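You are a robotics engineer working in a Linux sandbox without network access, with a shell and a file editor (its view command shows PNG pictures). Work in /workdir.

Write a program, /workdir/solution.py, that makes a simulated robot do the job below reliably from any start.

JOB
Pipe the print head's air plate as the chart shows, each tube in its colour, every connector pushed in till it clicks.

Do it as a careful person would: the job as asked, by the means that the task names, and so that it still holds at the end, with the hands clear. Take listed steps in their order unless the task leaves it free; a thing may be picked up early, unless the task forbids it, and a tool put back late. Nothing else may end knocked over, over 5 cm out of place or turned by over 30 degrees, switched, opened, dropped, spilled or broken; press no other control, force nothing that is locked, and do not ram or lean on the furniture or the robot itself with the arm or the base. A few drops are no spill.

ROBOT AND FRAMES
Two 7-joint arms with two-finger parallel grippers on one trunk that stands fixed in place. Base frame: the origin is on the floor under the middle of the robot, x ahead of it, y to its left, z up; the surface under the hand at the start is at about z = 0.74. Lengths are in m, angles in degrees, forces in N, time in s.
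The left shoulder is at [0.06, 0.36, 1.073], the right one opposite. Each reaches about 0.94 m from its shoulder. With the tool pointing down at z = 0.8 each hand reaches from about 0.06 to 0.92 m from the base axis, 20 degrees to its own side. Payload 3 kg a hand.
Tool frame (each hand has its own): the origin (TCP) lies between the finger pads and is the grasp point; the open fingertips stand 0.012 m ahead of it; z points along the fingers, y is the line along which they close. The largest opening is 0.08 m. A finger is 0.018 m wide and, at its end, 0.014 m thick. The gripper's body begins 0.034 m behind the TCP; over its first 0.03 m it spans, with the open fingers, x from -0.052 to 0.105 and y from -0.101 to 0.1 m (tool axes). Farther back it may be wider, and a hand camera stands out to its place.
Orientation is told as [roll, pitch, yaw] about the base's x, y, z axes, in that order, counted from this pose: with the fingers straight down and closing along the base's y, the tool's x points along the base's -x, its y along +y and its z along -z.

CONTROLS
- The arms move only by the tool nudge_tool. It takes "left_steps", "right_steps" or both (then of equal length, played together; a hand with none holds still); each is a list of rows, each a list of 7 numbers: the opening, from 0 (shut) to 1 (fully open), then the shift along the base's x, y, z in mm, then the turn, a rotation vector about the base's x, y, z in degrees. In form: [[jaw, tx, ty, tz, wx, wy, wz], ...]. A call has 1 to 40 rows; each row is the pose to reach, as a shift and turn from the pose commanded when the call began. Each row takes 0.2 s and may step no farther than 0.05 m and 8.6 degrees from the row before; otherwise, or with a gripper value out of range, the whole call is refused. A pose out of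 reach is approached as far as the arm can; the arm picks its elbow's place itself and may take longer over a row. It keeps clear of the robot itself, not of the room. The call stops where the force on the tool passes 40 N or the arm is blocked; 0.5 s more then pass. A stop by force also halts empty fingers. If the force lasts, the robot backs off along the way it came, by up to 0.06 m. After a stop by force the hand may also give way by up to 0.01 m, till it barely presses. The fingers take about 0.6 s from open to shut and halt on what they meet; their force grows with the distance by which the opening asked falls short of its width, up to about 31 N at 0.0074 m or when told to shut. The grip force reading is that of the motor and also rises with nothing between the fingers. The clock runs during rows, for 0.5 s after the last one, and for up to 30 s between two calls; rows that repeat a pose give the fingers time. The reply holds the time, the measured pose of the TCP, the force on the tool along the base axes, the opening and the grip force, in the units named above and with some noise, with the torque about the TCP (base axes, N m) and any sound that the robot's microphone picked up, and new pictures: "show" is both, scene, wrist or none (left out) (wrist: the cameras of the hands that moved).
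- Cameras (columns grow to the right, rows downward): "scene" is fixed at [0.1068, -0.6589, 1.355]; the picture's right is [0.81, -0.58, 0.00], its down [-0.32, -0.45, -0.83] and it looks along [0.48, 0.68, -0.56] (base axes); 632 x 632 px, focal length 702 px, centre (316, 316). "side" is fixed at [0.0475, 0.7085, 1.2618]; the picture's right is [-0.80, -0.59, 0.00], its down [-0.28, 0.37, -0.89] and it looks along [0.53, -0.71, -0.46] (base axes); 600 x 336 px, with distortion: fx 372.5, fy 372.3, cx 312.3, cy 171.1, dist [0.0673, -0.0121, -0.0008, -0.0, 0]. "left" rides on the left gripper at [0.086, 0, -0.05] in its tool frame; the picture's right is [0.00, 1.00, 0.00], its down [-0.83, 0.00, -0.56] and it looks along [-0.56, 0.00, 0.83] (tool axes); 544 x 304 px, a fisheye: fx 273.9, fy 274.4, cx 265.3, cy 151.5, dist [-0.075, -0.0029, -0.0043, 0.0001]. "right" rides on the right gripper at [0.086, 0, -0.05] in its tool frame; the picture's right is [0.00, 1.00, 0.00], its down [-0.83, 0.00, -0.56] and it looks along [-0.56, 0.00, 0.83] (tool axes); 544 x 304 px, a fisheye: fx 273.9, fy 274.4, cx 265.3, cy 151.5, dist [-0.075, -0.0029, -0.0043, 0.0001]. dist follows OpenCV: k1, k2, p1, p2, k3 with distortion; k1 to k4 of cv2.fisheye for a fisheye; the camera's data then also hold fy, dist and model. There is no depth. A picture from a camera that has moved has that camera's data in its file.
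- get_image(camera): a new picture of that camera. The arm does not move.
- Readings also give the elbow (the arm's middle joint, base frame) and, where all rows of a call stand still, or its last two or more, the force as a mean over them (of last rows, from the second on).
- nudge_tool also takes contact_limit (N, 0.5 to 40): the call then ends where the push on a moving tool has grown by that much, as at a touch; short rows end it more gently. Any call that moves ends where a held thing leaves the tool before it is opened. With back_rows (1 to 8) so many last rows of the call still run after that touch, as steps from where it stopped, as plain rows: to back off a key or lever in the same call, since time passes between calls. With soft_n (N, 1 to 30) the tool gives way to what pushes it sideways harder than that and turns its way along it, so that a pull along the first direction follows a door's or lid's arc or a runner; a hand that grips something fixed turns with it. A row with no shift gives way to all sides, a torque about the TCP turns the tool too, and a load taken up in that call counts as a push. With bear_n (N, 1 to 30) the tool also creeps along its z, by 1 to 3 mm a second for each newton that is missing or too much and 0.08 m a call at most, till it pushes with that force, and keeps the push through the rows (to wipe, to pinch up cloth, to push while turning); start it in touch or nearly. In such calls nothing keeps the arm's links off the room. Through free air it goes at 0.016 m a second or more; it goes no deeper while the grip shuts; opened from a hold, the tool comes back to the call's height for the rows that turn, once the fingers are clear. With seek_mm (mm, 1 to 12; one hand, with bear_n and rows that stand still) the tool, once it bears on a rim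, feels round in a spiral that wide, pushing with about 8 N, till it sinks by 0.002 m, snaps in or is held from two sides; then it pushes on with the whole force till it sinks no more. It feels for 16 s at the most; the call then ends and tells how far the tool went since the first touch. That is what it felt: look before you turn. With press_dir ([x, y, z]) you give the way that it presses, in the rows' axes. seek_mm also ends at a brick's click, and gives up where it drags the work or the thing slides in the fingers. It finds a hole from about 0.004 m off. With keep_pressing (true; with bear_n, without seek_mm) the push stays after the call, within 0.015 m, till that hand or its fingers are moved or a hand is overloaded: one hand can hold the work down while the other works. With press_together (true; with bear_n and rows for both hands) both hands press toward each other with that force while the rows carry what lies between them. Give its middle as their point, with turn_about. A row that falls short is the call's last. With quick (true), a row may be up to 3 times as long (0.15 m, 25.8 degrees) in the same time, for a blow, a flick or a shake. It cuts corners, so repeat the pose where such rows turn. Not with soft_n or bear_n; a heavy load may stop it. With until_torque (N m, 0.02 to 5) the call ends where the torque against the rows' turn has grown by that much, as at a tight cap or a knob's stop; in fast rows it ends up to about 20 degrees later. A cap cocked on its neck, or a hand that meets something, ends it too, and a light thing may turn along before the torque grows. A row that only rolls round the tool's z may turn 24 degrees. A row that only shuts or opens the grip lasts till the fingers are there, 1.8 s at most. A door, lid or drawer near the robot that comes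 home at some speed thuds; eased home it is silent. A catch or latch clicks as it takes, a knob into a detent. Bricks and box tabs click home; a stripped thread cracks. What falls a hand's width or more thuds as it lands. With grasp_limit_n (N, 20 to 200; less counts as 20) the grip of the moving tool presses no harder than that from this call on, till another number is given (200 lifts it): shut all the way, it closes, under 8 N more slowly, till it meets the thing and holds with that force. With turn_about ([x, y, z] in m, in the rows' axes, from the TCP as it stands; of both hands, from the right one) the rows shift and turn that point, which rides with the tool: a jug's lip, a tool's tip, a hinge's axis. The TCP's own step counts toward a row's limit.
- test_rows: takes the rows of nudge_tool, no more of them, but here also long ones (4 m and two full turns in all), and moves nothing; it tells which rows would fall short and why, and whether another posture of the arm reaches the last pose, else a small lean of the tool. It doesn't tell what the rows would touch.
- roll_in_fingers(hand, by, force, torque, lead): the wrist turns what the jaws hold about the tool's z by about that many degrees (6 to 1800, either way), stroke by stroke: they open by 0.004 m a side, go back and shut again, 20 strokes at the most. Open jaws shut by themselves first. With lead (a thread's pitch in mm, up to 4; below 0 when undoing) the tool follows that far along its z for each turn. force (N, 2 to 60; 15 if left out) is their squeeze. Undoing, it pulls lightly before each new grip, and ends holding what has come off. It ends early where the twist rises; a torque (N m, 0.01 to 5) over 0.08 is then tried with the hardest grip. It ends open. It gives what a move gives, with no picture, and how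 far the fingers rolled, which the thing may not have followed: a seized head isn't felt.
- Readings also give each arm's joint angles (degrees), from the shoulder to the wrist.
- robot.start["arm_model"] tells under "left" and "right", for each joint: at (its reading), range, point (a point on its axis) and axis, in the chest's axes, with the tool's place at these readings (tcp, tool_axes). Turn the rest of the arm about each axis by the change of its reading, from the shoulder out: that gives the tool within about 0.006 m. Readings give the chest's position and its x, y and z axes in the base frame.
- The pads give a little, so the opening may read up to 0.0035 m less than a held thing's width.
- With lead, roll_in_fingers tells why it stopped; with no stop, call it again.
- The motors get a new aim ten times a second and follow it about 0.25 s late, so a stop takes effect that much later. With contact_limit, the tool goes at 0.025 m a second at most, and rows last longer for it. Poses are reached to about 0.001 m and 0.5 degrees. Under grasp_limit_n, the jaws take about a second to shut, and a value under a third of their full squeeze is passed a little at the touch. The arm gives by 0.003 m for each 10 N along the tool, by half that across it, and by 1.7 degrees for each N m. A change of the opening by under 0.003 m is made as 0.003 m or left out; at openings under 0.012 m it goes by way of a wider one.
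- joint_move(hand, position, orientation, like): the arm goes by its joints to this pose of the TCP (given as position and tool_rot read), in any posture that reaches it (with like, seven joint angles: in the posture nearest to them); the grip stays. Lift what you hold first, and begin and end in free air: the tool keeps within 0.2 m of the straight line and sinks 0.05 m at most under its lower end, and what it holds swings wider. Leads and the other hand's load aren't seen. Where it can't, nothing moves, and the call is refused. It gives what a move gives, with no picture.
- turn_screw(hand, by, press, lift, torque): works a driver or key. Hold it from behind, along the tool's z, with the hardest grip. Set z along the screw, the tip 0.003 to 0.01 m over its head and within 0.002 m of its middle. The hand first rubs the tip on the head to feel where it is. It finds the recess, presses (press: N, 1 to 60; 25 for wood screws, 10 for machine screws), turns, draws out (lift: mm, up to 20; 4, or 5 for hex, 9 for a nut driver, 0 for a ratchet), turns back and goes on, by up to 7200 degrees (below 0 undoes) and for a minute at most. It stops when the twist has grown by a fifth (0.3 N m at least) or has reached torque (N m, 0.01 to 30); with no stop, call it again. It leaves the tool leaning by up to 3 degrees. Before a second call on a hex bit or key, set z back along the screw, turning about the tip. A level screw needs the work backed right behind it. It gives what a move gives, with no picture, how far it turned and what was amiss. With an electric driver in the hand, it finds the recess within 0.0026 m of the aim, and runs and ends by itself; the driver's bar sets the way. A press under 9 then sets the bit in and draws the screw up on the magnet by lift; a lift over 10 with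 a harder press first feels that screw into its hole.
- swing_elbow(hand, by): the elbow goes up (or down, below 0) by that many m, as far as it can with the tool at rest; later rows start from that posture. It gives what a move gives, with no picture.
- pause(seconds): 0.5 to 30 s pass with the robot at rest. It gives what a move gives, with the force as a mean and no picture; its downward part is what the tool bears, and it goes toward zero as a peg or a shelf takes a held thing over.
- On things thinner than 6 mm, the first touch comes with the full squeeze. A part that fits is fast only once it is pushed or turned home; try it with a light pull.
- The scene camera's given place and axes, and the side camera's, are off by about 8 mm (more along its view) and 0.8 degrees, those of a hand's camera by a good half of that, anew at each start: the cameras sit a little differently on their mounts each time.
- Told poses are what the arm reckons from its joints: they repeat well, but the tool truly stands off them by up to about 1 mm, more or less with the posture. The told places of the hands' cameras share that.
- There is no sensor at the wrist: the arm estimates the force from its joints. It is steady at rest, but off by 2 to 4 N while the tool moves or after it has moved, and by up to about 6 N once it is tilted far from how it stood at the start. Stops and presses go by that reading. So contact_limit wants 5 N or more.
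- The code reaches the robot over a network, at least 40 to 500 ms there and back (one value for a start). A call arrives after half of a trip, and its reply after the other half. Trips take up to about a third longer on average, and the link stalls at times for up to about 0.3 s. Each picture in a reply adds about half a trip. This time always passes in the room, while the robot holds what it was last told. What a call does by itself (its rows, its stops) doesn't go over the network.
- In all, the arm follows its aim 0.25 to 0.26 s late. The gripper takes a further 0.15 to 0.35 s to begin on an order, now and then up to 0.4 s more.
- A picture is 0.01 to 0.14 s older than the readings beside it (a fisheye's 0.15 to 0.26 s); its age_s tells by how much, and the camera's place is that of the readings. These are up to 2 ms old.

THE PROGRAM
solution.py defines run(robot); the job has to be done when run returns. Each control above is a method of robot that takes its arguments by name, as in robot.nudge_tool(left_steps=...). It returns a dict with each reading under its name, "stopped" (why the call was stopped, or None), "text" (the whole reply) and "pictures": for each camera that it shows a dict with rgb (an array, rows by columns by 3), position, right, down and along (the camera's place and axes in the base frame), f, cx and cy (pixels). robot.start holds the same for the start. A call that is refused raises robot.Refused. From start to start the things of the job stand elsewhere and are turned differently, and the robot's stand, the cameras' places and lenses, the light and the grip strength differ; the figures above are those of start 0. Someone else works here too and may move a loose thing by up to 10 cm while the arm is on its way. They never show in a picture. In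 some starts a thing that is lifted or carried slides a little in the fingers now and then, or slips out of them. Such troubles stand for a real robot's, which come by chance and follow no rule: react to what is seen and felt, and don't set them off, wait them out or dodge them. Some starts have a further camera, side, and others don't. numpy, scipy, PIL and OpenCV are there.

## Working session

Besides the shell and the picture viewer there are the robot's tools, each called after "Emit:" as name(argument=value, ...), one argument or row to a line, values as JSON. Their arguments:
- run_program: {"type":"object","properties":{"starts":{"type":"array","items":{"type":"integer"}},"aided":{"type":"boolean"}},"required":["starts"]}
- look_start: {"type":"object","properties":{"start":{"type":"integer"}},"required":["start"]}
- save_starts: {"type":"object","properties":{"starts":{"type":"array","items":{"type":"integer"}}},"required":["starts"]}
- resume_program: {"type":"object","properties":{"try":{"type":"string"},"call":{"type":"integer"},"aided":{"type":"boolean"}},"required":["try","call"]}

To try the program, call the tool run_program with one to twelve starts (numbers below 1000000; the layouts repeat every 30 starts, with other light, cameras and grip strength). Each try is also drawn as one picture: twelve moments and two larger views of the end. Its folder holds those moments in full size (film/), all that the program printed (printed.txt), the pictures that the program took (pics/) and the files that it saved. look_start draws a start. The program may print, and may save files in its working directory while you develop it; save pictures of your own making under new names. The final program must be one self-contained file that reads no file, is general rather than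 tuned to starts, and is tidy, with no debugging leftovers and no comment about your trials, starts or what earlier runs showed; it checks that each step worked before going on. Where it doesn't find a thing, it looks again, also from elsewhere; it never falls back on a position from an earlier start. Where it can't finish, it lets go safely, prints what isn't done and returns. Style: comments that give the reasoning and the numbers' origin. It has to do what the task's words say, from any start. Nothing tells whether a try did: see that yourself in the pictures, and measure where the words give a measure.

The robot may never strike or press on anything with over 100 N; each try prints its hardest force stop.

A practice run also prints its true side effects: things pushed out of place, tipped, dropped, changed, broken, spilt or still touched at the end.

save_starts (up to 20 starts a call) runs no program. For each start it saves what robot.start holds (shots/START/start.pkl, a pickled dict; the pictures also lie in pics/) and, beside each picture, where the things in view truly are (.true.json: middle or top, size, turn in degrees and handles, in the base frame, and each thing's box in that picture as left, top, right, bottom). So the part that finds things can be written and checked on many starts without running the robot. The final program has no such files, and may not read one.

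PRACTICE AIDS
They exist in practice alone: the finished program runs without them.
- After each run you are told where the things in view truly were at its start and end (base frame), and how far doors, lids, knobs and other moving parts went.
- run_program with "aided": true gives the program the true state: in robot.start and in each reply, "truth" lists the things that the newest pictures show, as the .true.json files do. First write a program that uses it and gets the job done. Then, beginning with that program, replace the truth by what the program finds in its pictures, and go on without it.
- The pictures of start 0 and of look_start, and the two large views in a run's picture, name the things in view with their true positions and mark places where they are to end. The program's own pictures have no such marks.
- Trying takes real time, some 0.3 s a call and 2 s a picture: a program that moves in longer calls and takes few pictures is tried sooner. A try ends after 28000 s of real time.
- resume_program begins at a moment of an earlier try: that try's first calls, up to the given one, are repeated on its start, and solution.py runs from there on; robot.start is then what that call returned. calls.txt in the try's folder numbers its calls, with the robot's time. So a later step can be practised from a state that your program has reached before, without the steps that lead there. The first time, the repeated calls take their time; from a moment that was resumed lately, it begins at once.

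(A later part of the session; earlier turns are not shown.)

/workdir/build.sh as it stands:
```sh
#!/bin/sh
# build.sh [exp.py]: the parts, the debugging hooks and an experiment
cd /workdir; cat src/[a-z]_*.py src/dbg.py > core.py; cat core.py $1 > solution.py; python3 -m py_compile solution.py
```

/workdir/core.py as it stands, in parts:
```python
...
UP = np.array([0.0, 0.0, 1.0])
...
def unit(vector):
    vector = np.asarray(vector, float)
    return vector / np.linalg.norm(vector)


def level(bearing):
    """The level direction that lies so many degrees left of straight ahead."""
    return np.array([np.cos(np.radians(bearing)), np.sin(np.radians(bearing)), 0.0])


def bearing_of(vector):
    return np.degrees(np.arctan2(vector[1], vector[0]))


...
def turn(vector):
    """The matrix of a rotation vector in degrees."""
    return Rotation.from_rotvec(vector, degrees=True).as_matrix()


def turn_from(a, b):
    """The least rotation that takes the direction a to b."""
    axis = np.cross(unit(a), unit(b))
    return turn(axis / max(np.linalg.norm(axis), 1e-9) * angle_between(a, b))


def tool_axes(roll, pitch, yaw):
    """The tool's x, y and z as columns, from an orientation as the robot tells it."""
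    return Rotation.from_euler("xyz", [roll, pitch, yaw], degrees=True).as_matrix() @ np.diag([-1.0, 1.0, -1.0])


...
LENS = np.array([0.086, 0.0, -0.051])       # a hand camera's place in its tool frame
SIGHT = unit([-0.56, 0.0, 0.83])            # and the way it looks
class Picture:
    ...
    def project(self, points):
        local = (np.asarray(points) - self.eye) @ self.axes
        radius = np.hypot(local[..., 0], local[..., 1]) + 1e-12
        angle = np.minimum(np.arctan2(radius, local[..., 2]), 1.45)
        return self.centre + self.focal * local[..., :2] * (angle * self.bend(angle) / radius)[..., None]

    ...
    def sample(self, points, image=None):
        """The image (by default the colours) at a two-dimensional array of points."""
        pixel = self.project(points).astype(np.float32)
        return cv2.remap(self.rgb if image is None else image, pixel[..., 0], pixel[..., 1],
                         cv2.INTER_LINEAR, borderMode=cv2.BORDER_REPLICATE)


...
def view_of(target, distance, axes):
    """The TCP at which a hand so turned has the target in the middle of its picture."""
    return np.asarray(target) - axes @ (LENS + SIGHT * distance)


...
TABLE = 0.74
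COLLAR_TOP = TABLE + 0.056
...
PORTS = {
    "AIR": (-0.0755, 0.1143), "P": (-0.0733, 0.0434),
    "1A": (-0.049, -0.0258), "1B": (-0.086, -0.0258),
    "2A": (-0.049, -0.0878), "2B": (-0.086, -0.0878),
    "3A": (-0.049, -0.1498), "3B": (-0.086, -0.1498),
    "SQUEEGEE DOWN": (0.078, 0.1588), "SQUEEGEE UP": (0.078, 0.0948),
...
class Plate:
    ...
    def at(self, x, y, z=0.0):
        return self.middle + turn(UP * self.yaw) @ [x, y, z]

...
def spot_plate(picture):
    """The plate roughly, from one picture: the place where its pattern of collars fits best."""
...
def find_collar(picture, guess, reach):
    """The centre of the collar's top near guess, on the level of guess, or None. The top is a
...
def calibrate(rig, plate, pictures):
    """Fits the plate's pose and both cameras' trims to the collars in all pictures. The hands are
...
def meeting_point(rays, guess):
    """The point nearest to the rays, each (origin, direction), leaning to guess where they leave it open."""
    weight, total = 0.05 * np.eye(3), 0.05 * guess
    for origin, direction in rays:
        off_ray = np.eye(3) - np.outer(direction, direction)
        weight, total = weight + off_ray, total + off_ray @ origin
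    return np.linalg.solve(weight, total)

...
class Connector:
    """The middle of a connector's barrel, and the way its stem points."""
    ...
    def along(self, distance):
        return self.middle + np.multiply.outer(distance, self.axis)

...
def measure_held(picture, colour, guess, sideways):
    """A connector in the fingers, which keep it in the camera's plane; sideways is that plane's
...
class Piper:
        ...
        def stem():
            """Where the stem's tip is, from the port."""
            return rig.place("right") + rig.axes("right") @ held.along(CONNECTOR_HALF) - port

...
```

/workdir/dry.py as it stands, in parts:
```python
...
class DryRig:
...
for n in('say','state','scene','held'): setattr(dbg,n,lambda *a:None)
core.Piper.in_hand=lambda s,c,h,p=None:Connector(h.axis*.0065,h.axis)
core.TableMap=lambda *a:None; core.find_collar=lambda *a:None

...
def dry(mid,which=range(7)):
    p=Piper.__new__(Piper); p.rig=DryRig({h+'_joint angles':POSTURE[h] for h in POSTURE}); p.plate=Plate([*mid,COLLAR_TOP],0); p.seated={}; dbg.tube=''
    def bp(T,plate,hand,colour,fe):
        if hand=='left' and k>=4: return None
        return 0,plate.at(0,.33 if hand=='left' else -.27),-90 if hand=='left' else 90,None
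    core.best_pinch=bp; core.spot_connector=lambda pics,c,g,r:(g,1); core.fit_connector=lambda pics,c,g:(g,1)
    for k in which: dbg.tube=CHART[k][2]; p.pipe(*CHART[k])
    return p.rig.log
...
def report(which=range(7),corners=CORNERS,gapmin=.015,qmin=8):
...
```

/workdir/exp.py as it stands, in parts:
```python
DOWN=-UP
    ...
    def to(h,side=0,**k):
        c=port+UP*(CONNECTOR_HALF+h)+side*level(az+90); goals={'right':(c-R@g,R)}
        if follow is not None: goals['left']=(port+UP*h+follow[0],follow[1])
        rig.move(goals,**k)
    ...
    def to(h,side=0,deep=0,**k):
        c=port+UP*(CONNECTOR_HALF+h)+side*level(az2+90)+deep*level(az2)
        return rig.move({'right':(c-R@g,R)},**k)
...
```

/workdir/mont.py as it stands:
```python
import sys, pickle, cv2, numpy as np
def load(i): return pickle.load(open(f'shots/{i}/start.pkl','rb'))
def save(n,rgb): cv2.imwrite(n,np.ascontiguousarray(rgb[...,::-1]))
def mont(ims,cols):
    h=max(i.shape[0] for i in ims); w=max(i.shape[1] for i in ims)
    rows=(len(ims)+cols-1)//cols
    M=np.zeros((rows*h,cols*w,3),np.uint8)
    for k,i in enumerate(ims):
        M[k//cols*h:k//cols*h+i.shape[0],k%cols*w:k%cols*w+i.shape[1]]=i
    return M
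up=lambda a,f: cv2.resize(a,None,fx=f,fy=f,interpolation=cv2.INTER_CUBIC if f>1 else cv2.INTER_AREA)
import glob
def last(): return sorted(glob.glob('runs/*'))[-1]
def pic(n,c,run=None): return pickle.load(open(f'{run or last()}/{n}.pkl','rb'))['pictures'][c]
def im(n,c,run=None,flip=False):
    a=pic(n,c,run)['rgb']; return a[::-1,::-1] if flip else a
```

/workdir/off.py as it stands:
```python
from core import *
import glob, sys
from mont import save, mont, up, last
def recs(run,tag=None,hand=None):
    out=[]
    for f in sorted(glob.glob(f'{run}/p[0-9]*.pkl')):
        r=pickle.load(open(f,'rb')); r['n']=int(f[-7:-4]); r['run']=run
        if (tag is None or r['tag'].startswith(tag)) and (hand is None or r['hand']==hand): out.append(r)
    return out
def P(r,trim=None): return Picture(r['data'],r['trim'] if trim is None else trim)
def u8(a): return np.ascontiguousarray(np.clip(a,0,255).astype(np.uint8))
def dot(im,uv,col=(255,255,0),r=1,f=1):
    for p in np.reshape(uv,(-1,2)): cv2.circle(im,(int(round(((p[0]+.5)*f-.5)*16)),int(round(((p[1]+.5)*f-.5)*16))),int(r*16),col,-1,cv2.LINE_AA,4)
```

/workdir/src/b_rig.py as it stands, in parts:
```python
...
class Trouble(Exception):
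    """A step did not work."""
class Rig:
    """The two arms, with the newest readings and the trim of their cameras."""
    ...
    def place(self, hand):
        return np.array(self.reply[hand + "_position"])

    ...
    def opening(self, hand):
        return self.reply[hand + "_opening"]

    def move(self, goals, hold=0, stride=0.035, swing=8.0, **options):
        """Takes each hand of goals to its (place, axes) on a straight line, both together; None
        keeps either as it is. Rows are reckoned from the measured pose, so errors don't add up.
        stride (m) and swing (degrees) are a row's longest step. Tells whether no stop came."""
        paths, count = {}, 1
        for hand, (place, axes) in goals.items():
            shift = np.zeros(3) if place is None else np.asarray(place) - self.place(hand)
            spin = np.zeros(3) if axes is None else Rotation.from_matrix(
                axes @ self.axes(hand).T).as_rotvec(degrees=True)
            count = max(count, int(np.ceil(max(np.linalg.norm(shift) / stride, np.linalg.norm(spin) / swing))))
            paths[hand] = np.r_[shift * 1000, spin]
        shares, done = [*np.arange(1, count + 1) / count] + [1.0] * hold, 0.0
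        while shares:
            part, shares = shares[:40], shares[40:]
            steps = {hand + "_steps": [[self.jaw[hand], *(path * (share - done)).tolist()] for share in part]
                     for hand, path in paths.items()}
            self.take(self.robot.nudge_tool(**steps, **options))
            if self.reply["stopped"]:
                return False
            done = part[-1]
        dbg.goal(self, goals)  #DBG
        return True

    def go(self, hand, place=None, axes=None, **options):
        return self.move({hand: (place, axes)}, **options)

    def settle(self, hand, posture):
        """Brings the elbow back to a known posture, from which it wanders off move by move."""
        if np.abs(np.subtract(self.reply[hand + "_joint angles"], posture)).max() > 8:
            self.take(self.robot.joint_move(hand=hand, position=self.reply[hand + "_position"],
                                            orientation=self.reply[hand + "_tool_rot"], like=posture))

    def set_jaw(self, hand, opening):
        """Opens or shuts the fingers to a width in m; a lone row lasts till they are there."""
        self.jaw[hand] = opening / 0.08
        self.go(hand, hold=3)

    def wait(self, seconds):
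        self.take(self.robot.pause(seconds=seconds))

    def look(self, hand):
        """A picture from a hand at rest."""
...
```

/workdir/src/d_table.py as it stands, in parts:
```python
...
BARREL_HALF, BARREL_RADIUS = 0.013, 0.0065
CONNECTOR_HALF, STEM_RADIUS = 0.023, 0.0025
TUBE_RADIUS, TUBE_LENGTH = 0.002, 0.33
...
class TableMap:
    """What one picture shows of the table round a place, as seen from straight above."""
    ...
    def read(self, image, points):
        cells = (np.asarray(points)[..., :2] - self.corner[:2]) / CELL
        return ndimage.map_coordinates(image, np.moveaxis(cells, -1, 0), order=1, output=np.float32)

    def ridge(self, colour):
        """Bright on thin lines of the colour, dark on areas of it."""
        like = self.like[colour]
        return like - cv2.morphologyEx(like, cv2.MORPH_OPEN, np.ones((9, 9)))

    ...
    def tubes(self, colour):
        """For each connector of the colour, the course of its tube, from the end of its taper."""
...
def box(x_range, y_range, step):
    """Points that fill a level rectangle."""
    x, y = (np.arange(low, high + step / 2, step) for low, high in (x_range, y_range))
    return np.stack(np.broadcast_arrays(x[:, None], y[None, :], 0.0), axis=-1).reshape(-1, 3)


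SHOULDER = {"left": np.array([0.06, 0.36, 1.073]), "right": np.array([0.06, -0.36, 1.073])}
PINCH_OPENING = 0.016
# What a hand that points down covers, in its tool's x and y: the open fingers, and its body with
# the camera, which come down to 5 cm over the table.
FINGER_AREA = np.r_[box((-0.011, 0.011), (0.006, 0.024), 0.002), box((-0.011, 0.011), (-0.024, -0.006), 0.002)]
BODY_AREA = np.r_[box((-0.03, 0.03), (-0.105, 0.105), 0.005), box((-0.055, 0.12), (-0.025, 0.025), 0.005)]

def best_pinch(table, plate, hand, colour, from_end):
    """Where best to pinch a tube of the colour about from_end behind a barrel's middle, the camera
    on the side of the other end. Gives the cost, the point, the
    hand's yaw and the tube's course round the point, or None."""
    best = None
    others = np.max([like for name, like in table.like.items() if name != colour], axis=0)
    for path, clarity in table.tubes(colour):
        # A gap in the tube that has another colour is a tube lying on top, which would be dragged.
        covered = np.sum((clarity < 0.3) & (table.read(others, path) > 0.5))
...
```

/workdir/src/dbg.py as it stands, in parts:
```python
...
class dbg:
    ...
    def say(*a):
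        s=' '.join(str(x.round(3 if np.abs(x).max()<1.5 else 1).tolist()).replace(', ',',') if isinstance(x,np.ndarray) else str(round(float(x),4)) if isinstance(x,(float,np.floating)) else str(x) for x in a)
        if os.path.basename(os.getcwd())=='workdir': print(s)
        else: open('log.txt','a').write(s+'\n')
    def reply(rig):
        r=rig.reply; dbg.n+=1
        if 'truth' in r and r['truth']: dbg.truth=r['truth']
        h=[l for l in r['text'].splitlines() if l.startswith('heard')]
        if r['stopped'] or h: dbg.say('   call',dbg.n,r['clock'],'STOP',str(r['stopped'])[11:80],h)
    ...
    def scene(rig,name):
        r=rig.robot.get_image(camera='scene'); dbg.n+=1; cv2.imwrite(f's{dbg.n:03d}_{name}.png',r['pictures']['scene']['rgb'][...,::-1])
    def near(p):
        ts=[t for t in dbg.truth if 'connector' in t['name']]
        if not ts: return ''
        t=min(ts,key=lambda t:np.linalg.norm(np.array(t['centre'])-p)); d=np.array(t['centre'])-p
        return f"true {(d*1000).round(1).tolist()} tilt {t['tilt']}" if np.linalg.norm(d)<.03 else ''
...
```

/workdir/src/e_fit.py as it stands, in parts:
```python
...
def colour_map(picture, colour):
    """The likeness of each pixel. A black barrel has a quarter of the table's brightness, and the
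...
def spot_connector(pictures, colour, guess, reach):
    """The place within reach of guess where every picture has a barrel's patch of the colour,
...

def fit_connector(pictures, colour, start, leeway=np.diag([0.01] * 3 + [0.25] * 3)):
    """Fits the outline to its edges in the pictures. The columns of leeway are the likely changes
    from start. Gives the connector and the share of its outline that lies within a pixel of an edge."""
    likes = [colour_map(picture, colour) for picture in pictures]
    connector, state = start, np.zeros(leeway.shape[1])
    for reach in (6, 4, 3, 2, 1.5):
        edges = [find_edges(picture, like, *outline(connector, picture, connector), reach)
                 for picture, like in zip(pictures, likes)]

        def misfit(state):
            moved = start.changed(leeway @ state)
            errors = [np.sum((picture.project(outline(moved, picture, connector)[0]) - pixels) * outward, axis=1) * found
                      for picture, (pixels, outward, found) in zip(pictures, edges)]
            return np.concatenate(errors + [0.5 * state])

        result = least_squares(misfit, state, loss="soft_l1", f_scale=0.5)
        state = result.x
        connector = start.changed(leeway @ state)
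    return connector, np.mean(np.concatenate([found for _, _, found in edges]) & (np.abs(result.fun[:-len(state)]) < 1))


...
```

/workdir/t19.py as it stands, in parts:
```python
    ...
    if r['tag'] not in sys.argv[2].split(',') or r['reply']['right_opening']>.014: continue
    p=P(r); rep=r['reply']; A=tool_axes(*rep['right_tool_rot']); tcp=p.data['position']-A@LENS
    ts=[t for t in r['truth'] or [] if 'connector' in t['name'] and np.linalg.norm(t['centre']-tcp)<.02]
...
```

View /workdir/v/a.png

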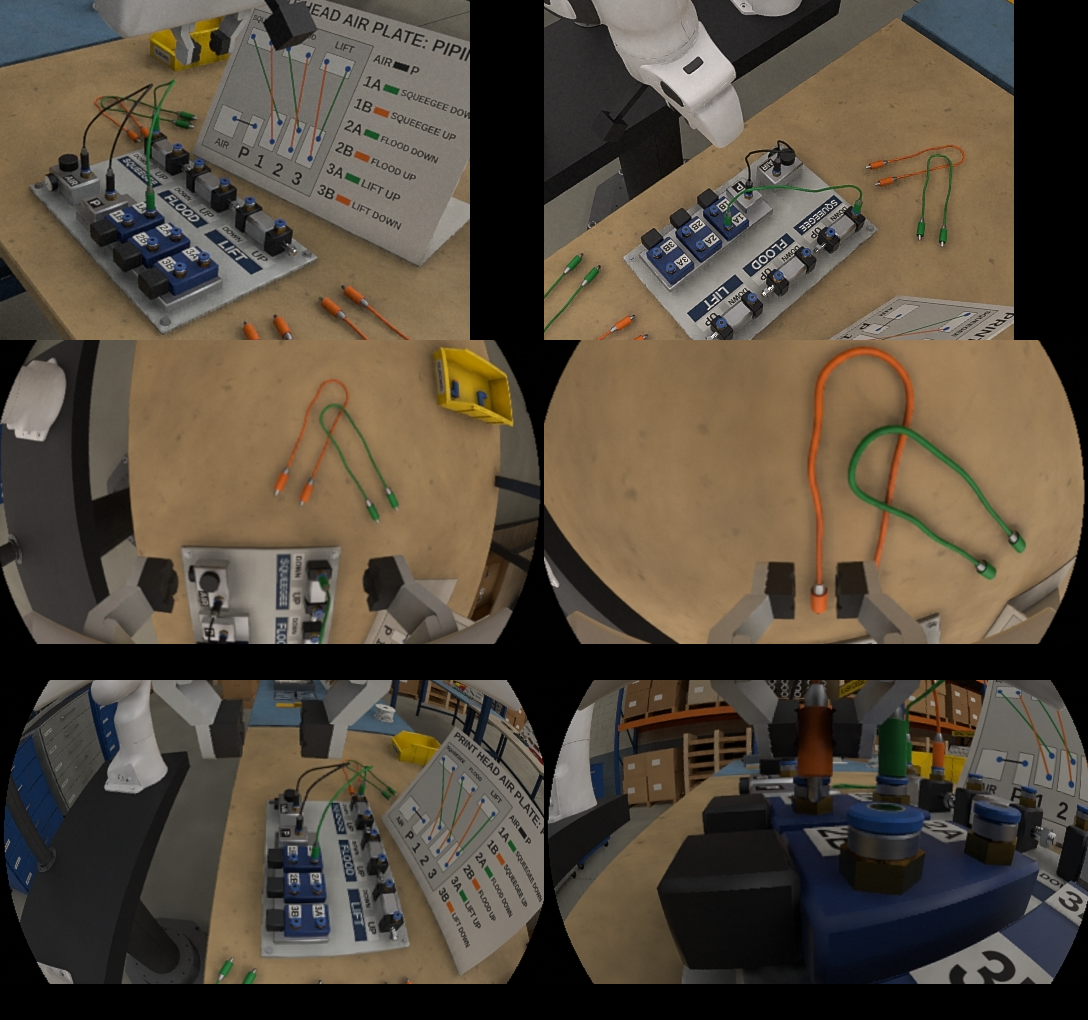

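```bash
cd /workdir && cat > t22.py <<'E'
from off import *
def edge(p,pts,dirs,span=.002):
    "subpixel offset (m) of the strongest colour change along dirs"
    t=np.arange(-span,span,.00004); im=p.sample(pts[:,None]+t[None,:,None]*np.reshape(dirs,(-1,1,3))); im=np.log(im+8)
    ch=np.linalg.norm(ndimage.gaussian_filter1d(im,6,axis=1,order=1),axis=-1); return t[ch.argmax(1)],ch.max(1)
ims=[]
for run in sys.argv[1].split(','):
  col=iter(['black','black','green','green','orange','orange']); 
  for r in recs('runs/'+run,None,'right'):
    if r['tag']=='held': colour=next(col); k=0
    if r['tag'] not in ('port','hover') or k>2: continue
    k+=1
    p=P(r); rep=r['reply']; A=tool_axes(*rep['right_tool_rot']); tcp=p.data['position']-A@LENS
    ax=A@[np.sin(np.radians(38)),0,np.cos(np.radians(38))]; out=np.cross(A[:,1],ax); y=A[:,1]
    c=measure_held(p,colour,Connector(tcp+A@[0,0,.0065],ax),y)
    if c is None: continue
    al=np.linspace(-.011,.011,23); w=[edge(p,c.along(al)+s*y*.0063,s*y,.0012)[0]+.0063 for s in(1,-1)]; W=(w[0]+w[1])*1000
    def rim(end,ys):
        pts=c.along(end*.013)+np.outer(ys,y)+np.outer(np.sqrt(.0065**2-ys**2),out); return edge(p,pts,end*ax,.0015)[0]*1000
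    ys=np.array([-.005,-.004,-.001,0,.001,.004,.005]); t,b=rim(-1,ys),rim(1,ys)
    sag=lambda e:np.mean(e[[0,1,5,6]])-np.mean(e[2:5])
    if k==2:
        print(run[-6:],r['n'],colour,'along %.1f'%((c.middle-tcp)@ax*1e3),'top %.2f bot %.2f'%(sag(t),sag(b)),'W',W[[1,4,7,10,13,16,19,21]].round(2))
        u,v=p.project(c.middle).astype(int); ims.append(up(u8(p.rgb),3)[500:912,(u-28)*3:(u+28)*3][::-1,::-1])
save('v/a.png',mont(ims[:14],7))
E
python3 t22.py 020_start0,020_start1,020_start2
```

```text
start0 51 black along 8.0 top -0.27 bot -0.12 W [12.68 12.6  12.8  13.4  12.96 12.52 12.6  12.64]
start0 81 black along 8.4 top -0.14 bot -0.40 W [12.72 12.48 12.84 13.52 12.84 12.68 12.4  12.28]
start0 119 green along 9.5 top 0.07 bot -0.07 W [12.76 12.96 13.2  13.36 12.76 12.64 13.56 13.56]
start0 150 green along 7.8 top -0.35 bot -0.40 W [12.76 12.48 12.96 14.   12.6  12.68 12.36 12.44]
start0 188 orange along 9.8 top 0.16 bot -0.04 W [12.92 12.64 13.04 13.   11.56 12.28 12.8  12.84]
start0 218 orange along 7.1 top -0.08 bot -0.03 W [13.04 12.84 13.04 13.72 13.16 13.12 13.16 13.16]
start1 51 black along 9.5 top 0.01 bot -0.30 W [12.48 12.8  12.52 12.76 12.28 12.64 12.48 12.56]
start1 81 black along 9.6 top 0.01 bot 0.01 W [12.6  12.48 12.68 11.96 12.6  12.64 12.6  12.52]
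start1 119 green along 10.6 top -0.11 bot -0.38 W [12.56 12.68 12.6  12.8  12.44 12.36 14.16 13.2 ]
start1 149 green along 8.1 top 0.27 bot -0.09 W [12.4  12.52 11.12 13.36 12.76 12.84 12.64 12.48]
start2 51 black along 10.0 top -0.27 bot -0.12 W [12.32 12.6  14.04 12.16 11.96 12.4  12.4  12.32]
start2 81 black along 7.1 top -0.43 bot 0.76 W [13.36 13.08 13.08 11.52 12.56 12.84 12.96 12.84]
```

View /workdir/v/a.png

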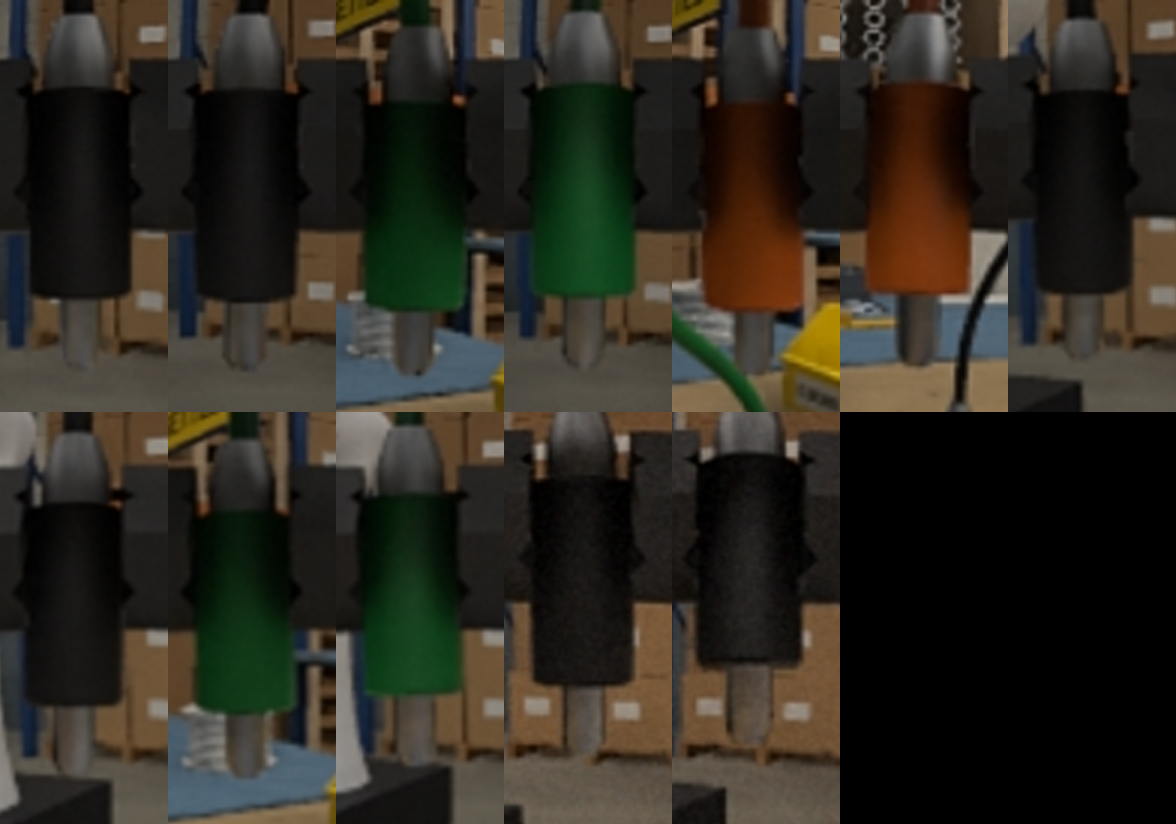

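```bash
cd /workdir && python3 - <<'E'
s=open('src/b_rig.py').read()
s=s.replace('''        stride (m) and swing (degrees) are a row's longest step. Tells whether no stop came."""''','''        stride (m) and swing (degrees) are a row's longest step. options go to nudge_tool and
        ask for a stop, so the move tells whether none came; without them a stop is trouble."""''')
s=s.replace('''            if self.reply["stopped"]:
                return False
''','''            if self.reply["stopped"]:
                if not options:
                    raise Trouble("a move was stopped: " + self.reply["stopped"])
                return False
''')
open('src/b_rig.py','w').write(s)

s=open('src/d_table.py').read()
a=s.index('def best_pinch')
s=s[:a]+'''def best_pinch(table, plate, hand, colour, from_end, failed):
    """Where best to pinch a tube of the colour, the camera on the side of the longer part. from_end
    is the least, the best and the most distance from a barrel's middle; failed are points that did
    not work. Gives the point, the hand's yaw, the tube's course round the point and that distance."""
    best_cost, best = np.inf, None
    others = np.max([like for name, like in table.like.items() if name != colour], axis=0)
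    near_others, foreign = cv2.dilate(others, np.ones((9, 9))), table.foreign.astype(np.uint8)
    first, wanted, last = (round((distance - CONNECTOR_HALF) / 0.005) for distance in from_end)
    for path, clarity in table.tubes(colour):
        # A gap in the tube that has another colour is a tube lying on top, which would be dragged.
        # A tube that itself lies on another is best taken first.
        covered = np.sum((clarity < 0.3) & (table.read(others, path) > 0.5))
        layer = 1 if covered else -1 if table.read(near_others, path).max() > 0.7 else 0
        for index in range(first, last + 1):
            point = path[index]
            if clarity[:index + 3].mean() < 0.25 or clarity[index - 1:index + 2].min() < 0.2:
                continue
            forward = bearing_of(path[index - 2] - path[index + 2])
            for skew in (0, -12, 12, -24, 24):
                # The wrist turns 164 degrees either way from the middle of its range.
                middle = bearing_of(point - SHOULDER[hand]) + (-45 if hand == "left" else 45)
                yaw = (forward + skew - middle + 180) % 360 - 180 + middle
                axes = tool_axes(0, 0, yaw)
                fingers, body = point + FINGER_AREA @ axes.T, point + BODY_AREA @ axes.T
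                # What is not table in front of the plate is the floor, which is no obstacle.
                blocked = table.read(table.bulk, body) * (body[:, 0] > plate.middle[0] - 0.15)
                cost = (150 * table.read(foreign, fingers).mean() + 150 * blocked.mean()
                        + layer + 0.25 * abs(index - wanted) + 0.04 * abs(skew)
                        + 0.4 * max(abs(yaw - middle) - 140, 0)
                        + 100 * max(np.linalg.norm((point - SHOULDER[hand])[:2]) - 0.74, 0)
                        + sum(4 * (np.linalg.norm(point - other) < 0.015) for other in failed))
                if cost < best_cost:
                    best_cost, best = cost, (point, yaw, path[index - 4:index + 5], CONNECTOR_HALF + 0.005 * index)
    dbg.say("  best", hand, colour, best_cost, *(best or ())[:2], *(best or ())[3:])  #DBG
    return best


def tube_offset(picture, colour, course, across):
    """How far across its course a tube lies in a close picture, or None if it is not there."""
    table, shifts = TableMap(picture, course.mean(axis=0), 0.06), np.arange(-0.008, 0.0081, 0.0005)
    clarity = table.read(ndimage.gaussian_filter(table.ridge(colour), 1), course + shifts[:, None, None] * across)
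    clarity = clarity.mean(axis=1)
    dbg.say("  over", shifts[clarity.argmax()] * 1000, clarity.max())  #DBG
    return shifts[clarity.argmax()] * across if clarity.max() > 0.45 else None
'''
s=s.replace('''PINCH_OPENING = 0.016''','''PINCH_OPENING = 0.013''').replace('''FINGER_AREA = np.r_[box((-0.011, 0.011), (0.006, 0.024), 0.002), box((-0.011, 0.011), (-0.024, -0.006), 0.002)]''','''FINGER_AREA = np.r_[box((-0.011, 0.011), (0.006, 0.022), 0.002), box((-0.011, 0.011), (-0.022, -0.006), 0.002)]''')
open('src/d_table.py','w').write(s)

s=open('src/e_fit.py').read()
s=s.replace('''def fit_connector(pictures, colour, start, leeway=np.diag([0.01] * 3 + [0.25] * 3)):
    """Fits the outline to its edges in the pictures. The columns of leeway are the likely changes
    from start. Gives the connector and the share of its outline that lies within a pixel of an edge."""
    likes = [colour_map(picture, colour) for picture in pictures]
    connector, state = start, np.zeros(leeway.shape[1])''','''def fit_connector(pictures, colour, start):
    """Fits the outline to its edges in the pictures. Gives the connector and the share of its
    outline that lies within a pixel of an edge."""
    likes = [colour_map(picture, colour) for picture in pictures]
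    # Connectors hang much alike, and a black one's faint edges say less about its tilt than that.
    leeway = np.array([0.01] * 3 + [0.015 if colour == "black" else 0.04] * 3)
    connector, state = start, np.zeros(6)''').replace('leeway @ state','leeway * state').replace('result.fun[:-len(state)]','result.fun[:-6]')
open('src/e_fit.py','w').write(s)
E
cat > src/f_steps.py <<'E'

# ---------------------------------------------------------------- the job

# The chart, from left to right, so that the right hand always comes from the side that has no
# tubes yet. The far port is first: at the second one the tube then leads away from the hand.
CHART = [
    ("black", "AIR", "P"),
    ("green", "SQUEEGEE DOWN", "1A"), ("orange", "SQUEEGEE UP", "1B"),
    ("green", "FLOOD DOWN", "2A"), ("orange", "FLOOD UP", "2B"),
    ("orange", "LIFT DOWN", "3B"), ("green", "LIFT UP", "3A"),
]
# The bearing on which the right hand stands off each port. It keeps the camera between the
# collars, the fingers off the neighbouring connector and, at the cylinders, the hand off the chart.
APPROACH = {name: -120 for name in PORTS} | {
    "AIR": -65, "P": -65, "1A": -65, "1B": -105, "2A": -65, "2B": -95, "3A": -85, "3B": -95}

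SLANT = 38          # between the fingers and a held connector: room for the tube above, the plate below
# The TCP stands this far above a held barrel's middle and off its axis. The fingers reach 15 mm
# below the TCP, the barrel 13 mm below its middle, so the barrel meets the collar first.
GRIP_HEIGHT, GRIP_DEPTH = 0.007, 0.004
# Where a hand pinches a tube, from a barrel's middle: at least, at best and at most. The left hand's
# short end then hangs clear of the plate, and far enough below for the right hand to take it.
HOLD = {"left": (0.098, 0.113, 0.148), "right": (0.043, 0.048, 0.078)}
SPAN = TUBE_LENGTH + 2 * CONNECTOR_HALF     # from one barrel's middle to the other
SAG = 0.031         # the length that a tube takes up in bending from level to hanging
CLEAR = 1.03        # a height over the arches of the fitted tubes, which rise to 0.98
HEADING = 40        # the way a tube runs in the left hand: about that of the arches
# The left hand then leans to the left of that, round the tube, out of the right hand's way.
OFFERING = turn(level(HEADING) * -42) @ tool_axes(0, 0, HEADING + 180)
HANDOVER = np.array([0.5, -0.02, 1.36])     # both hands reach it, and a tube hangs clear of the arches
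PARK = {"left": ([0.46, 0.36, 1.12], tool_axes(0, 0, -90)), "right": ([0.46, -0.2, 1.12], tool_axes(0, -10, 90))}
POSTURE = {"left": [0, -28, 0, 139, 0, 69, -90], "right": [18, -24, 0, 137, 11, 64, -76]}
SIDE = {"left": 1, "right": -1}


def slanted(bearing, slant):
    """A hand that stands off its TCP on a bearing, leaning so many degrees, the camera below."""
    return tool_axes(0, -slant, bearing + 180)


def upright_grip(slant):
    """A connector as it ought to lie in the tool's frame."""
    axes = slanted(0, slant)
    return Connector([-GRIP_DEPTH, 0, -GRIP_HEIGHT] @ axes, -UP @ axes)


def vantage(target, axes, back=0.0):
    """The TCP from which the camera sees a hanging connector from 25 degrees above, against the
    table, and the fingers stay 6 cm short of it."""
    sight = unit(axes @ SIGHT * [1, 1, 0]) * 0.91 - UP * 0.42
    return target - sight * (0.175 + back) - axes @ LENS


class Piper:
    """The left hand holds a tube so that both connectors hang down; the right hand takes one after
    the other out of the air, upright as they have to go in, and plugs it."""

    def __init__(self, robot):
        self.rig = Rig(robot)
        self.plate = None
        self.seated = {}        # the ports that have clicked, and where each was found

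    def holds(self, hand):
        """Shut fingers read 0.0027 on a tube and 0.012 on a barrel."""
        return self.rig.jaw[hand] == 0 and self.rig.opening(hand) > 0.0012

    def park(self, hand):
        rig = self.rig
        if rig.place(hand)[2] < CLEAR:
            rig.go(hand, [*rig.place(hand)[:2], CLEAR + 0.03], stride=0.025)
        rig.go(hand, *PARK[hand])
        rig.settle(hand, POSTURE[hand])

    # ------------------------------------------------------------ looking

    def survey(self):
        """Finds the plate and trims both hand cameras on it."""
        rig, down = self.rig, tool_axes(0, 30, 0)
        dbg.tag = "cal"  #DBG
        self.park("left")
        for spot in ((0.53, -0.08), (0.53, 0.05), (0.53, -0.22), (0.65, -0.08)):
            rig.go("right", view_of([*spot, COLLAR_TOP], 0.37, down), down, hold=2)
            pictures = {"right": [rig.look("right")], "left": []}
            plate = spot_plate(pictures["right"][0])
            if plate is None:
                continue
            # Each view: the spot on the plate, its distance, and the hand's pitch and yaw.
            for hand, views in (
                    ("right", ((-0.02, -0.07, 0.21, 25, -50), (-0.03, 0.08, 0.21, 25, 10),
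                               (-0.02, 0.03, 0.23, -5, 55), (-0.03, -0.08, 0.21, 20, 115))),
                    ("left", ((-0.03, 0.08, 0.23, 15, 50), (-0.03, 0.06, 0.22, 20, -10), (-0.02, 0.05, 0.23, 0, -70)))):
                for x, y, distance, pitch, yaw in views:
                    axes = tool_axes(0, pitch, yaw)
                    rig.go(hand, view_of(plate.at(x, y), distance, axes), axes, hold=2)
                    pictures[hand].append(rig.look(hand))
                rig.go(hand, [0.44, SHOULDER[hand][1], 1.12], PARK[hand][1])
            self.plate = calibrate(rig, plate, pictures)
            if self.plate is not None:
                pickle.dump((self.plate.middle, self.plate.yaw, rig.trim), open("cal.pkl", "wb"))  #DBG
                self.park("left")
                self.park("right")
                return
        raise Trouble("the plate was not found")

    def locate(self, hand, colour, guess, axes):
        """A hanging connector near guess, from two pictures of a hand so turned."""
        rig = self.rig
        rig.jaw[hand] = 0.8
        dbg.tag = "hang"  #DBG
        for back, reach in ((0.0, 0.04), (0.05, 0.08), (0.0, 0.04)):
            pictures = []
            for side in (0.055, -0.055):
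                rig.go(hand, vantage(guess.middle, axes, back) + axes[:, 1] * side, axes, hold=2)
                pictures.append(rig.look(hand))
            spotted, score = spot_connector(pictures, colour, guess, reach)
            fitted, share = fit_connector(pictures, colour, spotted)
            dbg.say("  locate", dbg.n, "off", (fitted.middle - guess.middle) * 1000, "tilt", np.degrees(fitted.axis[:2]), round(score, 2), round(share, 2), dbg.near(fitted.middle))  #DBG
            if score > 0.35 and share > 0.5:
                if back == 0:
                    return fitted
                guess = Connector(fitted.middle, guess.axis)
        raise Trouble(f"no {colour} connector hangs where it should")

    def in_hand(self, colour, held, picture=None):
        """The connector in the right hand, in the tool's frame, measured anew; or None."""
        place, axes = self.rig.place("right"), self.rig.axes("right")
        seen = measure_held(picture or self.rig.look("right"), colour,
                            Connector(place + axes @ held.middle, axes @ held.axis), axes[:, 1])
        return seen and Connector((seen.middle - place) @ axes * [1, 0, 1], held.axis)

    # ------------------------------------------------------------ fetching a tube

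    def pinch(self, hand, colour):
        """Lifts a tube of the colour off that hand's side of the table. Gives how far from a
        barrel's middle it is held, or None if none lies there."""
        rig, side, failed = self.rig, SIDE[hand], []
        middle = np.r_[self.plate.at(0, 0.32 * side)[:2], TABLE]
        for _ in range(6):
            axes = tool_axes(0, 25, -90 * side)
            rig.jaw[hand] = 1.0
            dbg.tag = "table"  #DBG
            rig.go(hand, view_of(middle - [0, 0.04 * side, 0], 0.4, axes), axes, hold=2)
            table = TableMap(rig.look(hand), middle, (0.36, 0.24))
            choice = best_pinch(table, self.plate, hand, colour, HOLD[hand], failed)
            if choice is None:
                return None
            point, yaw, course, from_end = choice
            axes = tool_axes(0, 0, yaw)
            rig.jaw[hand] = PINCH_OPENING / 0.08
            rig.go(hand, [*point[:2], CLEAR + 0.02], axes)
            rig.go(hand, [*point[:2], TABLE + 0.12], axes)
            rig.go(hand, [*point[:2], TABLE + 0.06], axes, stride=0.012, hold=2)
            dbg.tag = "over"  #DBG
            # The tube may have been moved since the first picture.
            offset = tube_offset(rig.look(hand), colour, course, axes[:, 1])
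            if offset is not None:
                point = point + offset
                rig.go(hand, [*point[:2], TABLE + 0.018], axes, stride=0.005, contact_limit=10)
                # The fingertips, 0.012 ahead of the TCP, have to touch the table to get round a 4 mm tube.
                rig.go(hand, [*point[:2], TABLE + 0.009], axes, stride=0.001, contact_limit=6)
                rig.set_jaw(hand, 0)
                dbg.state(rig, "  pinched")  #DBG
                if self.holds(hand) and rig.opening(hand) < 0.0045:
                    rig.go(hand, [*point[:2], 1.15], axes, stride=0.025)
                    rig.go(hand, axes=tool_axes(0, 0, -90 * side))
                    if self.holds(hand):
                        return from_end
                rig.set_jaw(hand, PINCH_OPENING)
            failed.append(point)
            rig.go(hand, [*point[:2], CLEAR + 0.02], axes, stride=0.025)
        raise Trouble(f"the {colour} tube could not be picked up")

    def hand_over(self, colour, from_end):
        """The right hand holds a tube near one end; the left one takes it near the other."""
        rig, bearing = self.rig, 105
        rig.go("right", [*rig.place("right")[:2], HANDOVER[2] - 0.03], stride=0.025)
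        rig.go("right", HANDOVER, slanted(-90, 20), stride=0.025)
        hanging = Connector(HANDOVER + [0, -0.03, from_end + 0.016 - SPAN], -UP)
        # Level and with the camera on top, so that the tube lies in the fingers as after a pinch.
        axes = slanted(bearing, 90) @ turn([0, 0, 180])
        rig.go("left", vantage(hanging.middle, axes, 0.06), tool_axes(0, 0, -30))
        rig.go("left", vantage(hanging.middle, axes, 0.03), axes)
        hanging = self.locate("left", colour, hanging, axes)
        point = hanging.middle + UP * HOLD["left"][1] - axes[:, 2] * 0.002
        rig.jaw["left"] = 0.5
        rig.go("left", point - axes[:, 2] * 0.06, axes)
        rig.go("left", point, axes, stride=0.015, hold=2)
        dbg.tag = "tube"; rig.look("left"); dbg.scene(rig, "hand")  #DBG
        rig.set_jaw("left", 0)
        dbg.state(rig, "  handed")  #DBG
        if not self.holds("left"):
            raise Trouble("the left hand missed the tube")
        # The other end is let go well ahead of the left hand, or it would fall across it.
        rig.go("right", point + level(-85) * 0.13 + UP * 0.13, slanted(-90, 35), stride=0.025)
        rig.go("right", point + level(-85) * 0.15 + UP * 0.02, stride=0.025)
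        dbg.scene(rig, "letgo")  #DBG
        rig.set_jaw("right", 0.06)
        rig.go("right", rig.place("right") + [0, -0.07, 0.05])
        rig.go("left", point + [0, 0.08, 0.08], tool_axes(0, 0, -70), stride=0.025)
        dbg.scene(rig, "turned")  #DBG
        self.park("right")
        return HOLD["left"][1]

    def fetch(self, colour):
        """Gets a tube into the left hand. Gives how far from a barrel's middle it is held."""
        from_end = self.pinch("left", colour)
        if from_end is not None:
            return from_end
        self.park("left")
        from_end = self.pinch("right", colour)
        if from_end is not None:
            return self.hand_over(colour, from_end)
        raise Trouble(f"no {colour} tube was found")

    # ------------------------------------------------------------ plugging

    def take(self, colour, guess, bearing, clearance, tipping):
        """The right hand takes a connector that hangs from the left one. Gives it as it hung and as
        it lies in the tool's frame; the tube, bearing on the hand, tips it by tipping degrees."""
        rig, rise = self.rig, 0.0
        for _ in range(4):
            hanging = self.locate("right", colour, guess, slanted(bearing, 25))
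            # The box on the gripper's back, 34 mm wide, would push the tube away. The hand comes rolled
            # and off centre, so that the tube passes beside the box; shutting lines the barrel up.
            aside = level(bearing + 90)
            way = -np.sign((rig.place("left") - hanging.middle) @ aside)
            axes = turn_from(-UP, hanging.axis) @ turn(level(bearing) * -15 * way) @ slanted(bearing, SLANT)
            place = hanging.along(0.001 - GRIP_HEIGHT - rise) + level(bearing) * GRIP_DEPTH + aside * clearance * way
            rig.jaw["right"] = 0.6
            rig.go("right", place + level(bearing) * 0.05, axes)
            rig.go("right", place, axes, stride=0.01, hold=3)
            rig.set_jaw("right", 0)
            dbg.tag = "held"  #DBG
            held = 0.009 < rig.opening("right") < 0.014 and self.in_hand(colour, upright_grip(SLANT + tipping))
            dbg.held(rig, held)  #DBG
            if held and abs(held.middle @ held.axis - GRIP_HEIGHT) < 0.004:
                return hanging, held
            # A barrel that is not seen in full is too high, past the picture's edge.
            rise += GRIP_HEIGHT - held.middle @ held.axis if held else 0.003
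            rig.set_jaw("right", 0.048)
            rig.go("right", place + level(bearing) * 0.05, stride=0.015)
            guess = Connector(hanging.middle, guess.axis)
        raise Trouble("the connector was missed")

    def press_home(self, colour, held, port, axes):
        """Pushes on a connector whose stem has sunk, till it clicks. Gives the connector in the hand."""
        rig = self.rig
        for regrip in (False, True, True):
            if "snap" in rig.heard:
                break
            dbg.tag = "stuck"  #DBG
            held = self.in_hand(colour, held) or held
            dbg.held(rig, held, port)  #DBG
            barrel = rig.place("right") + rig.axes("right") @ held.middle - port
            # A stem that has slid off the collar stands 9.5 mm from its middle, and takes the barrel along.
            if barrel[2] > CONNECTOR_HALF - 0.0025 or np.linalg.norm(barrel[:2]) > 0.0032:
                break
            if regrip:
                # The port holds the stem, so the fingers can take a new and straight grip.
                rig.set_jaw("right", 0.017)
                held = Connector(upright_grip(SLANT).middle, -UP @ axes)
                rig.go("right", port + UP * barrel[2] - axes @ held.middle, axes, stride=0.002, hold=2, contact_limit=10)
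                rig.set_jaw("right", 0)
            # The arm gives 3 mm for each 10 N, so the aim lies that much below the seat.
            rig.go("right", rig.place("right") - UP * (barrel[2] - BARREL_HALF + 0.009), stride=0.001, contact_limit=28, hold=2)
            dbg.held(rig, held, port)  #DBG
        return held

    def plug(self, name, colour, held, escort=None):
        """Plugs the held connector into a port. The left hand keeps the offset escort from the stem."""
        rig, bearing, port = self.rig, APPROACH[name], self.plate.port(name)
        axes, aim = slanted(bearing, SLANT + 2), np.zeros(3)

        def stem_to(tip, **options):
            goals = {"right": (tip - axes @ held.along(CONNECTOR_HALF), axes)}
            if escort is not None:
                goals["left"] = tip + escort, OFFERING
            rig.move(goals, **options)

        # The second end stays on a leash of 0.33 m, so it goes no higher than it has to.
        stem_to(port + UP * (0.2 if escort is not None else 0.13), stride=0.025)
        # The arm's errors change with its posture, so the port is measured again in this one.
        dbg.tag = "port"  #DBG
        rays = []
        for side in (0.035, -0.035):
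            stem_to(port + UP * 0.08 + level(bearing + 90) * side, stride=0.02, hold=2)
            picture = rig.look("right")
            collar = find_collar(picture, port, 0.006)
            if collar is not None:
                rays.append((picture.eye, unit(collar - picture.eye)))
        dbg.say("  port", name, len(rays), (meeting_point(rays, port) - port) * 1000)  #DBG
        port = meeting_point(rays, port)
        stem_to(port + UP * 0.06, stride=0.02)
        for attempt in range(5):
            held = self.in_hand(colour, held, picture) or held
            if not self.holds("right") or rig.opening("right") < 0.009:
                raise Trouble("the connector slipped out")
            stem_to(port + aim + UP * 0.018, stride=0.01)
            stem_to(port + aim + UP * 0.002, stride=0.004, contact_limit=8, hold=2)
            dbg.tag = "hover"; rig.look("right"); dbg.held(rig, held, port); dbg.state(rig, "  hover")  #DBG
            rig.heard = ""
            if escort is not None:
                rig.go("left", port - UP * 0.005 + escort)
            rig.go("right", hold=4, bear_n=22, seek_mm=4, press_dir=[0, 0, -1])
            dbg.held(rig, held, port)  #DBG
            held, picture = self.press_home(colour, held, port, axes), None
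            if "snap" in rig.heard:
                break
            barrel = rig.place("right") + rig.axes("right") @ held.middle - port
            if barrel[2] > CONNECTOR_HALF - 0.0025:
                aim = level(bearing) * 0.0025 * (-1) ** (attempt + 1)
            elif np.linalg.norm(barrel[:2]) > 0.0032:
                # The stem was off on the side where it slid down.
                aim = aim - unit(barrel * [1, 1, 0]) * 0.003
            rig.go("right", rig.place("right") + UP * 0.025, stride=0.003, hold=2, contact_limit=30)
        else:
            raise Trouble(f"{name} did not click")
        self.seated[name] = port
        self.withdraw(bearing)

    def withdraw(self, bearing):
        """The right hand lets go of a connector at a port and leaves on a bearing."""
        rig = self.rig
        rig.set_jaw("right", 0.022)
        rig.go("right", rig.place("right") + level(bearing) * 0.04 + UP * 0.02, stride=0.005, contact_limit=10)
        rig.go("right", rig.place("right") + [0, -0.01, 0.1], slanted(-85, 25), stride=0.02)

    def pipe(self, colour, first, second):
        rig = self.rig
        from_end = self.fetch(colour)
        # The first end is offered beside the plate, high enough for the right hand to pass over the arches.
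        below = Connector(np.r_[0.5, self.plate.middle[1] + 0.27, CLEAR], [-0.04, 0, -1])
        station = below.middle - level(HEADING) * 0.035 + UP * (SPAN - from_end - SAG)
        rig.go("left", [*rig.place("left")[:2], station[2]], stride=0.025)
        rig.move({"left": (station, OFFERING), "right": (below.middle + [0.07, -0.22, 0.06], slanted(-60, 25))}, stride=0.025)
        rig.wait(1.5)       # the swing dies down in about 2 s
        hanging, held = self.take(colour, below, -60, 0.007, 2)
        drop = rig.place("left")[2] - hanging.middle[2]
        # The left arm reaches from 0.5 to 0.885 m so turned; beyond that the tube has to slant.
        port = self.plate.port(first)
        distance = np.linalg.norm((port - SHOULDER["left"])[:2])
        inwards = level(135) * max(distance - np.clip(distance, 0.5, 0.885), -0.06)
        # It goes along on the left, clear of the right wrist, with some slack in the tube.
        self.plug(first, colour, held, level(65) * 0.05 + inwards + UP * (drop - 0.005))
        # The second end is offered to the right of the last arch. It hangs 48 mm out and 14 degrees aslant.
        outwards = level(HEADING + 180)
        place = port + outwards * 0.03 + inwards + UP * (drop + 0.001)
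        guess = Connector(place + outwards * 0.047 - UP * (SPAN - drop - 0.052), outwards * 0.25 - UP)
        rig.go("right", guess.middle + level(-80) * 0.12 + UP * 0.03, slanted(-80, 25))
        rig.go("left", place, OFFERING, stride=0.015)
        rig.wait(1.5)
        hanging, held = self.take(colour, guess, -80, 0.002, 4)
        rig.set_jaw("left", 0.03)
        rig.go("left", place - rig.axes("left")[:, 2] * 0.03, stride=0.02)
        rig.go("left", place + [0.0, 0.15, 0.08], tool_axes(0, 0, -120))
        self.park("left")
        self.plug(second, colour, held)
        self.park("right")
        dbg.tag = "done"; rig.look("right")  #DBG


def run(robot):
    piper = Piper(robot)
    try:
        piper.survey()
        for colour, first, second in CHART:
            dbg.state(piper.rig, f"== {first}")  #DBG
            piper.pipe(colour, first, second)
    except Trouble as trouble:
        print("not done:", trouble)
        dbg.say("TROUBLE", trouble); dbg.state(piper.rig, "")  #DBG
    dbg.scene(piper.rig, "end")  #DBG
E
python3 - <<'E'
s=open('/workdir/dry.py').read()
s=s.replace("def bp(T,plate,hand,colour,fe):","def bp(T,plate,hand,colour,fe,failed):").replace("return 0,plate.at(0,.33 if hand=='left' else -.27),-90 if hand=='left' else 90,None","return plate.at(0,.33 if hand=='left' else -.27),-90 if hand=='left' else 90,None,fe[HK]")
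s=s.replace("core.TableMap=","HK=1\ncore.tube_offset=lambda *a:np.zeros(3)\ncore.TableMap=").replace("Connector(h.axis*.0065,h.axis)","h")
open('/workdir/dry.py','w').write(s)
E
./build.sh; python3 -c "
import dry
for k in (1,2,0):
    dry.HK=k; print(k); dry.report((0,1,4,6),gapmin=.010,qmin=5)"
```

```text
1
  locate:712 right reach (-17, '0:1A') 0:1A 0:2B 0:3A 0:P 1:1A 1:2B 1:3A 1:P
  locate:712 right q4 (1, '2:P') 2:P
  plug:885 right q4 (1, '2:2B') 2:2B
  plug:892 right q4 (5, '2:2B') 2:2B
  pipe:954 left q4 (2, '3:3A') 3:3A
  pipe:954 left reach (-19, '3:3A') 3:3A
  pipe:955 left q4 (-92, '3:3A') 3:3A
2
  locate:712 right reach (-17, '0:1A') 0:1A 0:2B 0:3A 0:P 1:1A 1:2B 1:3A 1:P
  plug:880 gap (7, '0:P', 3, 50) 0:P
  plug:885 gap (7, '0:P', 3, 50) 0:P
  plug:892 gap (7, '0:P', 3, 50) 0:P
  plug:897 gap (7, '0:P', 3, 50) 0:P
  plug:898 gap (7, '0:P', 3, 50) 0:P
  plug:902 gap (3, '0:P', 3, 50) 0:P
  plug:903 gap (3, '0:P', 3, 50) 0:P
  withdraw:925 gap (1, '0:P', 30, 50) 0:P
  pipe:953 left reach (-2, '0:P') 0:P
  pipe:954 left q7 (-66, '2:P') 0:P 2:P
  pipe:954 left q6 (-40, '0:P') 0:P
  pipe:955 left q6 (-46, '0:P') 0:P
  locate:712 gap (8, '2:1A', 30, 54) 2:1A 2:P 3:1A 3:P
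  plug:898 left q7 (-1, '2:P') 2:P
  plug:902 left q7 (-7, '2:P') 2:P
  pipe:949 left q7 (-28, '2:P') 2:P
  locate:712 right q4 (-2, '2:P') 2:P
  pipe:953 left q7 (-27, '2:P') 2:P
  pipe:955 left q7 (-74, '2:P') 2:P
  plug:885 right q4 (1, '2:2B') 2:2B
  plug:892 right q4 (5, '2:2B') 2:2B
  pipe:954 left q4 (2, '3:3A') 3:3A
  pipe:954 left reach (-19, '3:3A') 3:3A
  pipe:955 left q4 (-92, '3:3A') 3:3A
0
  locate:712 right reach (-17, '0:1A') 0:1A 0:2B 0:3A 0:P 1:1A 1:2B 1:3A 1:P
  take:830 gap (3, '0:1A', 30, 50) 0:1A 0:P 1:1A 1:P 2:1A 2:P 3:1A 3:P
  locate:712 right q4 (4, '2:P') 2:P
  plug:885 right q4 (1, '2:2B') 2:2B
  plug:892 right q4 (5, '2:2B') 2:2B
  pipe:954 left q4 (2, '3:3A') 3:3A
  pipe:954 left reach (-19, '3:3A') 3:3A
  pipe:955 left q4 (-92, '3:3A') 3:3A
```

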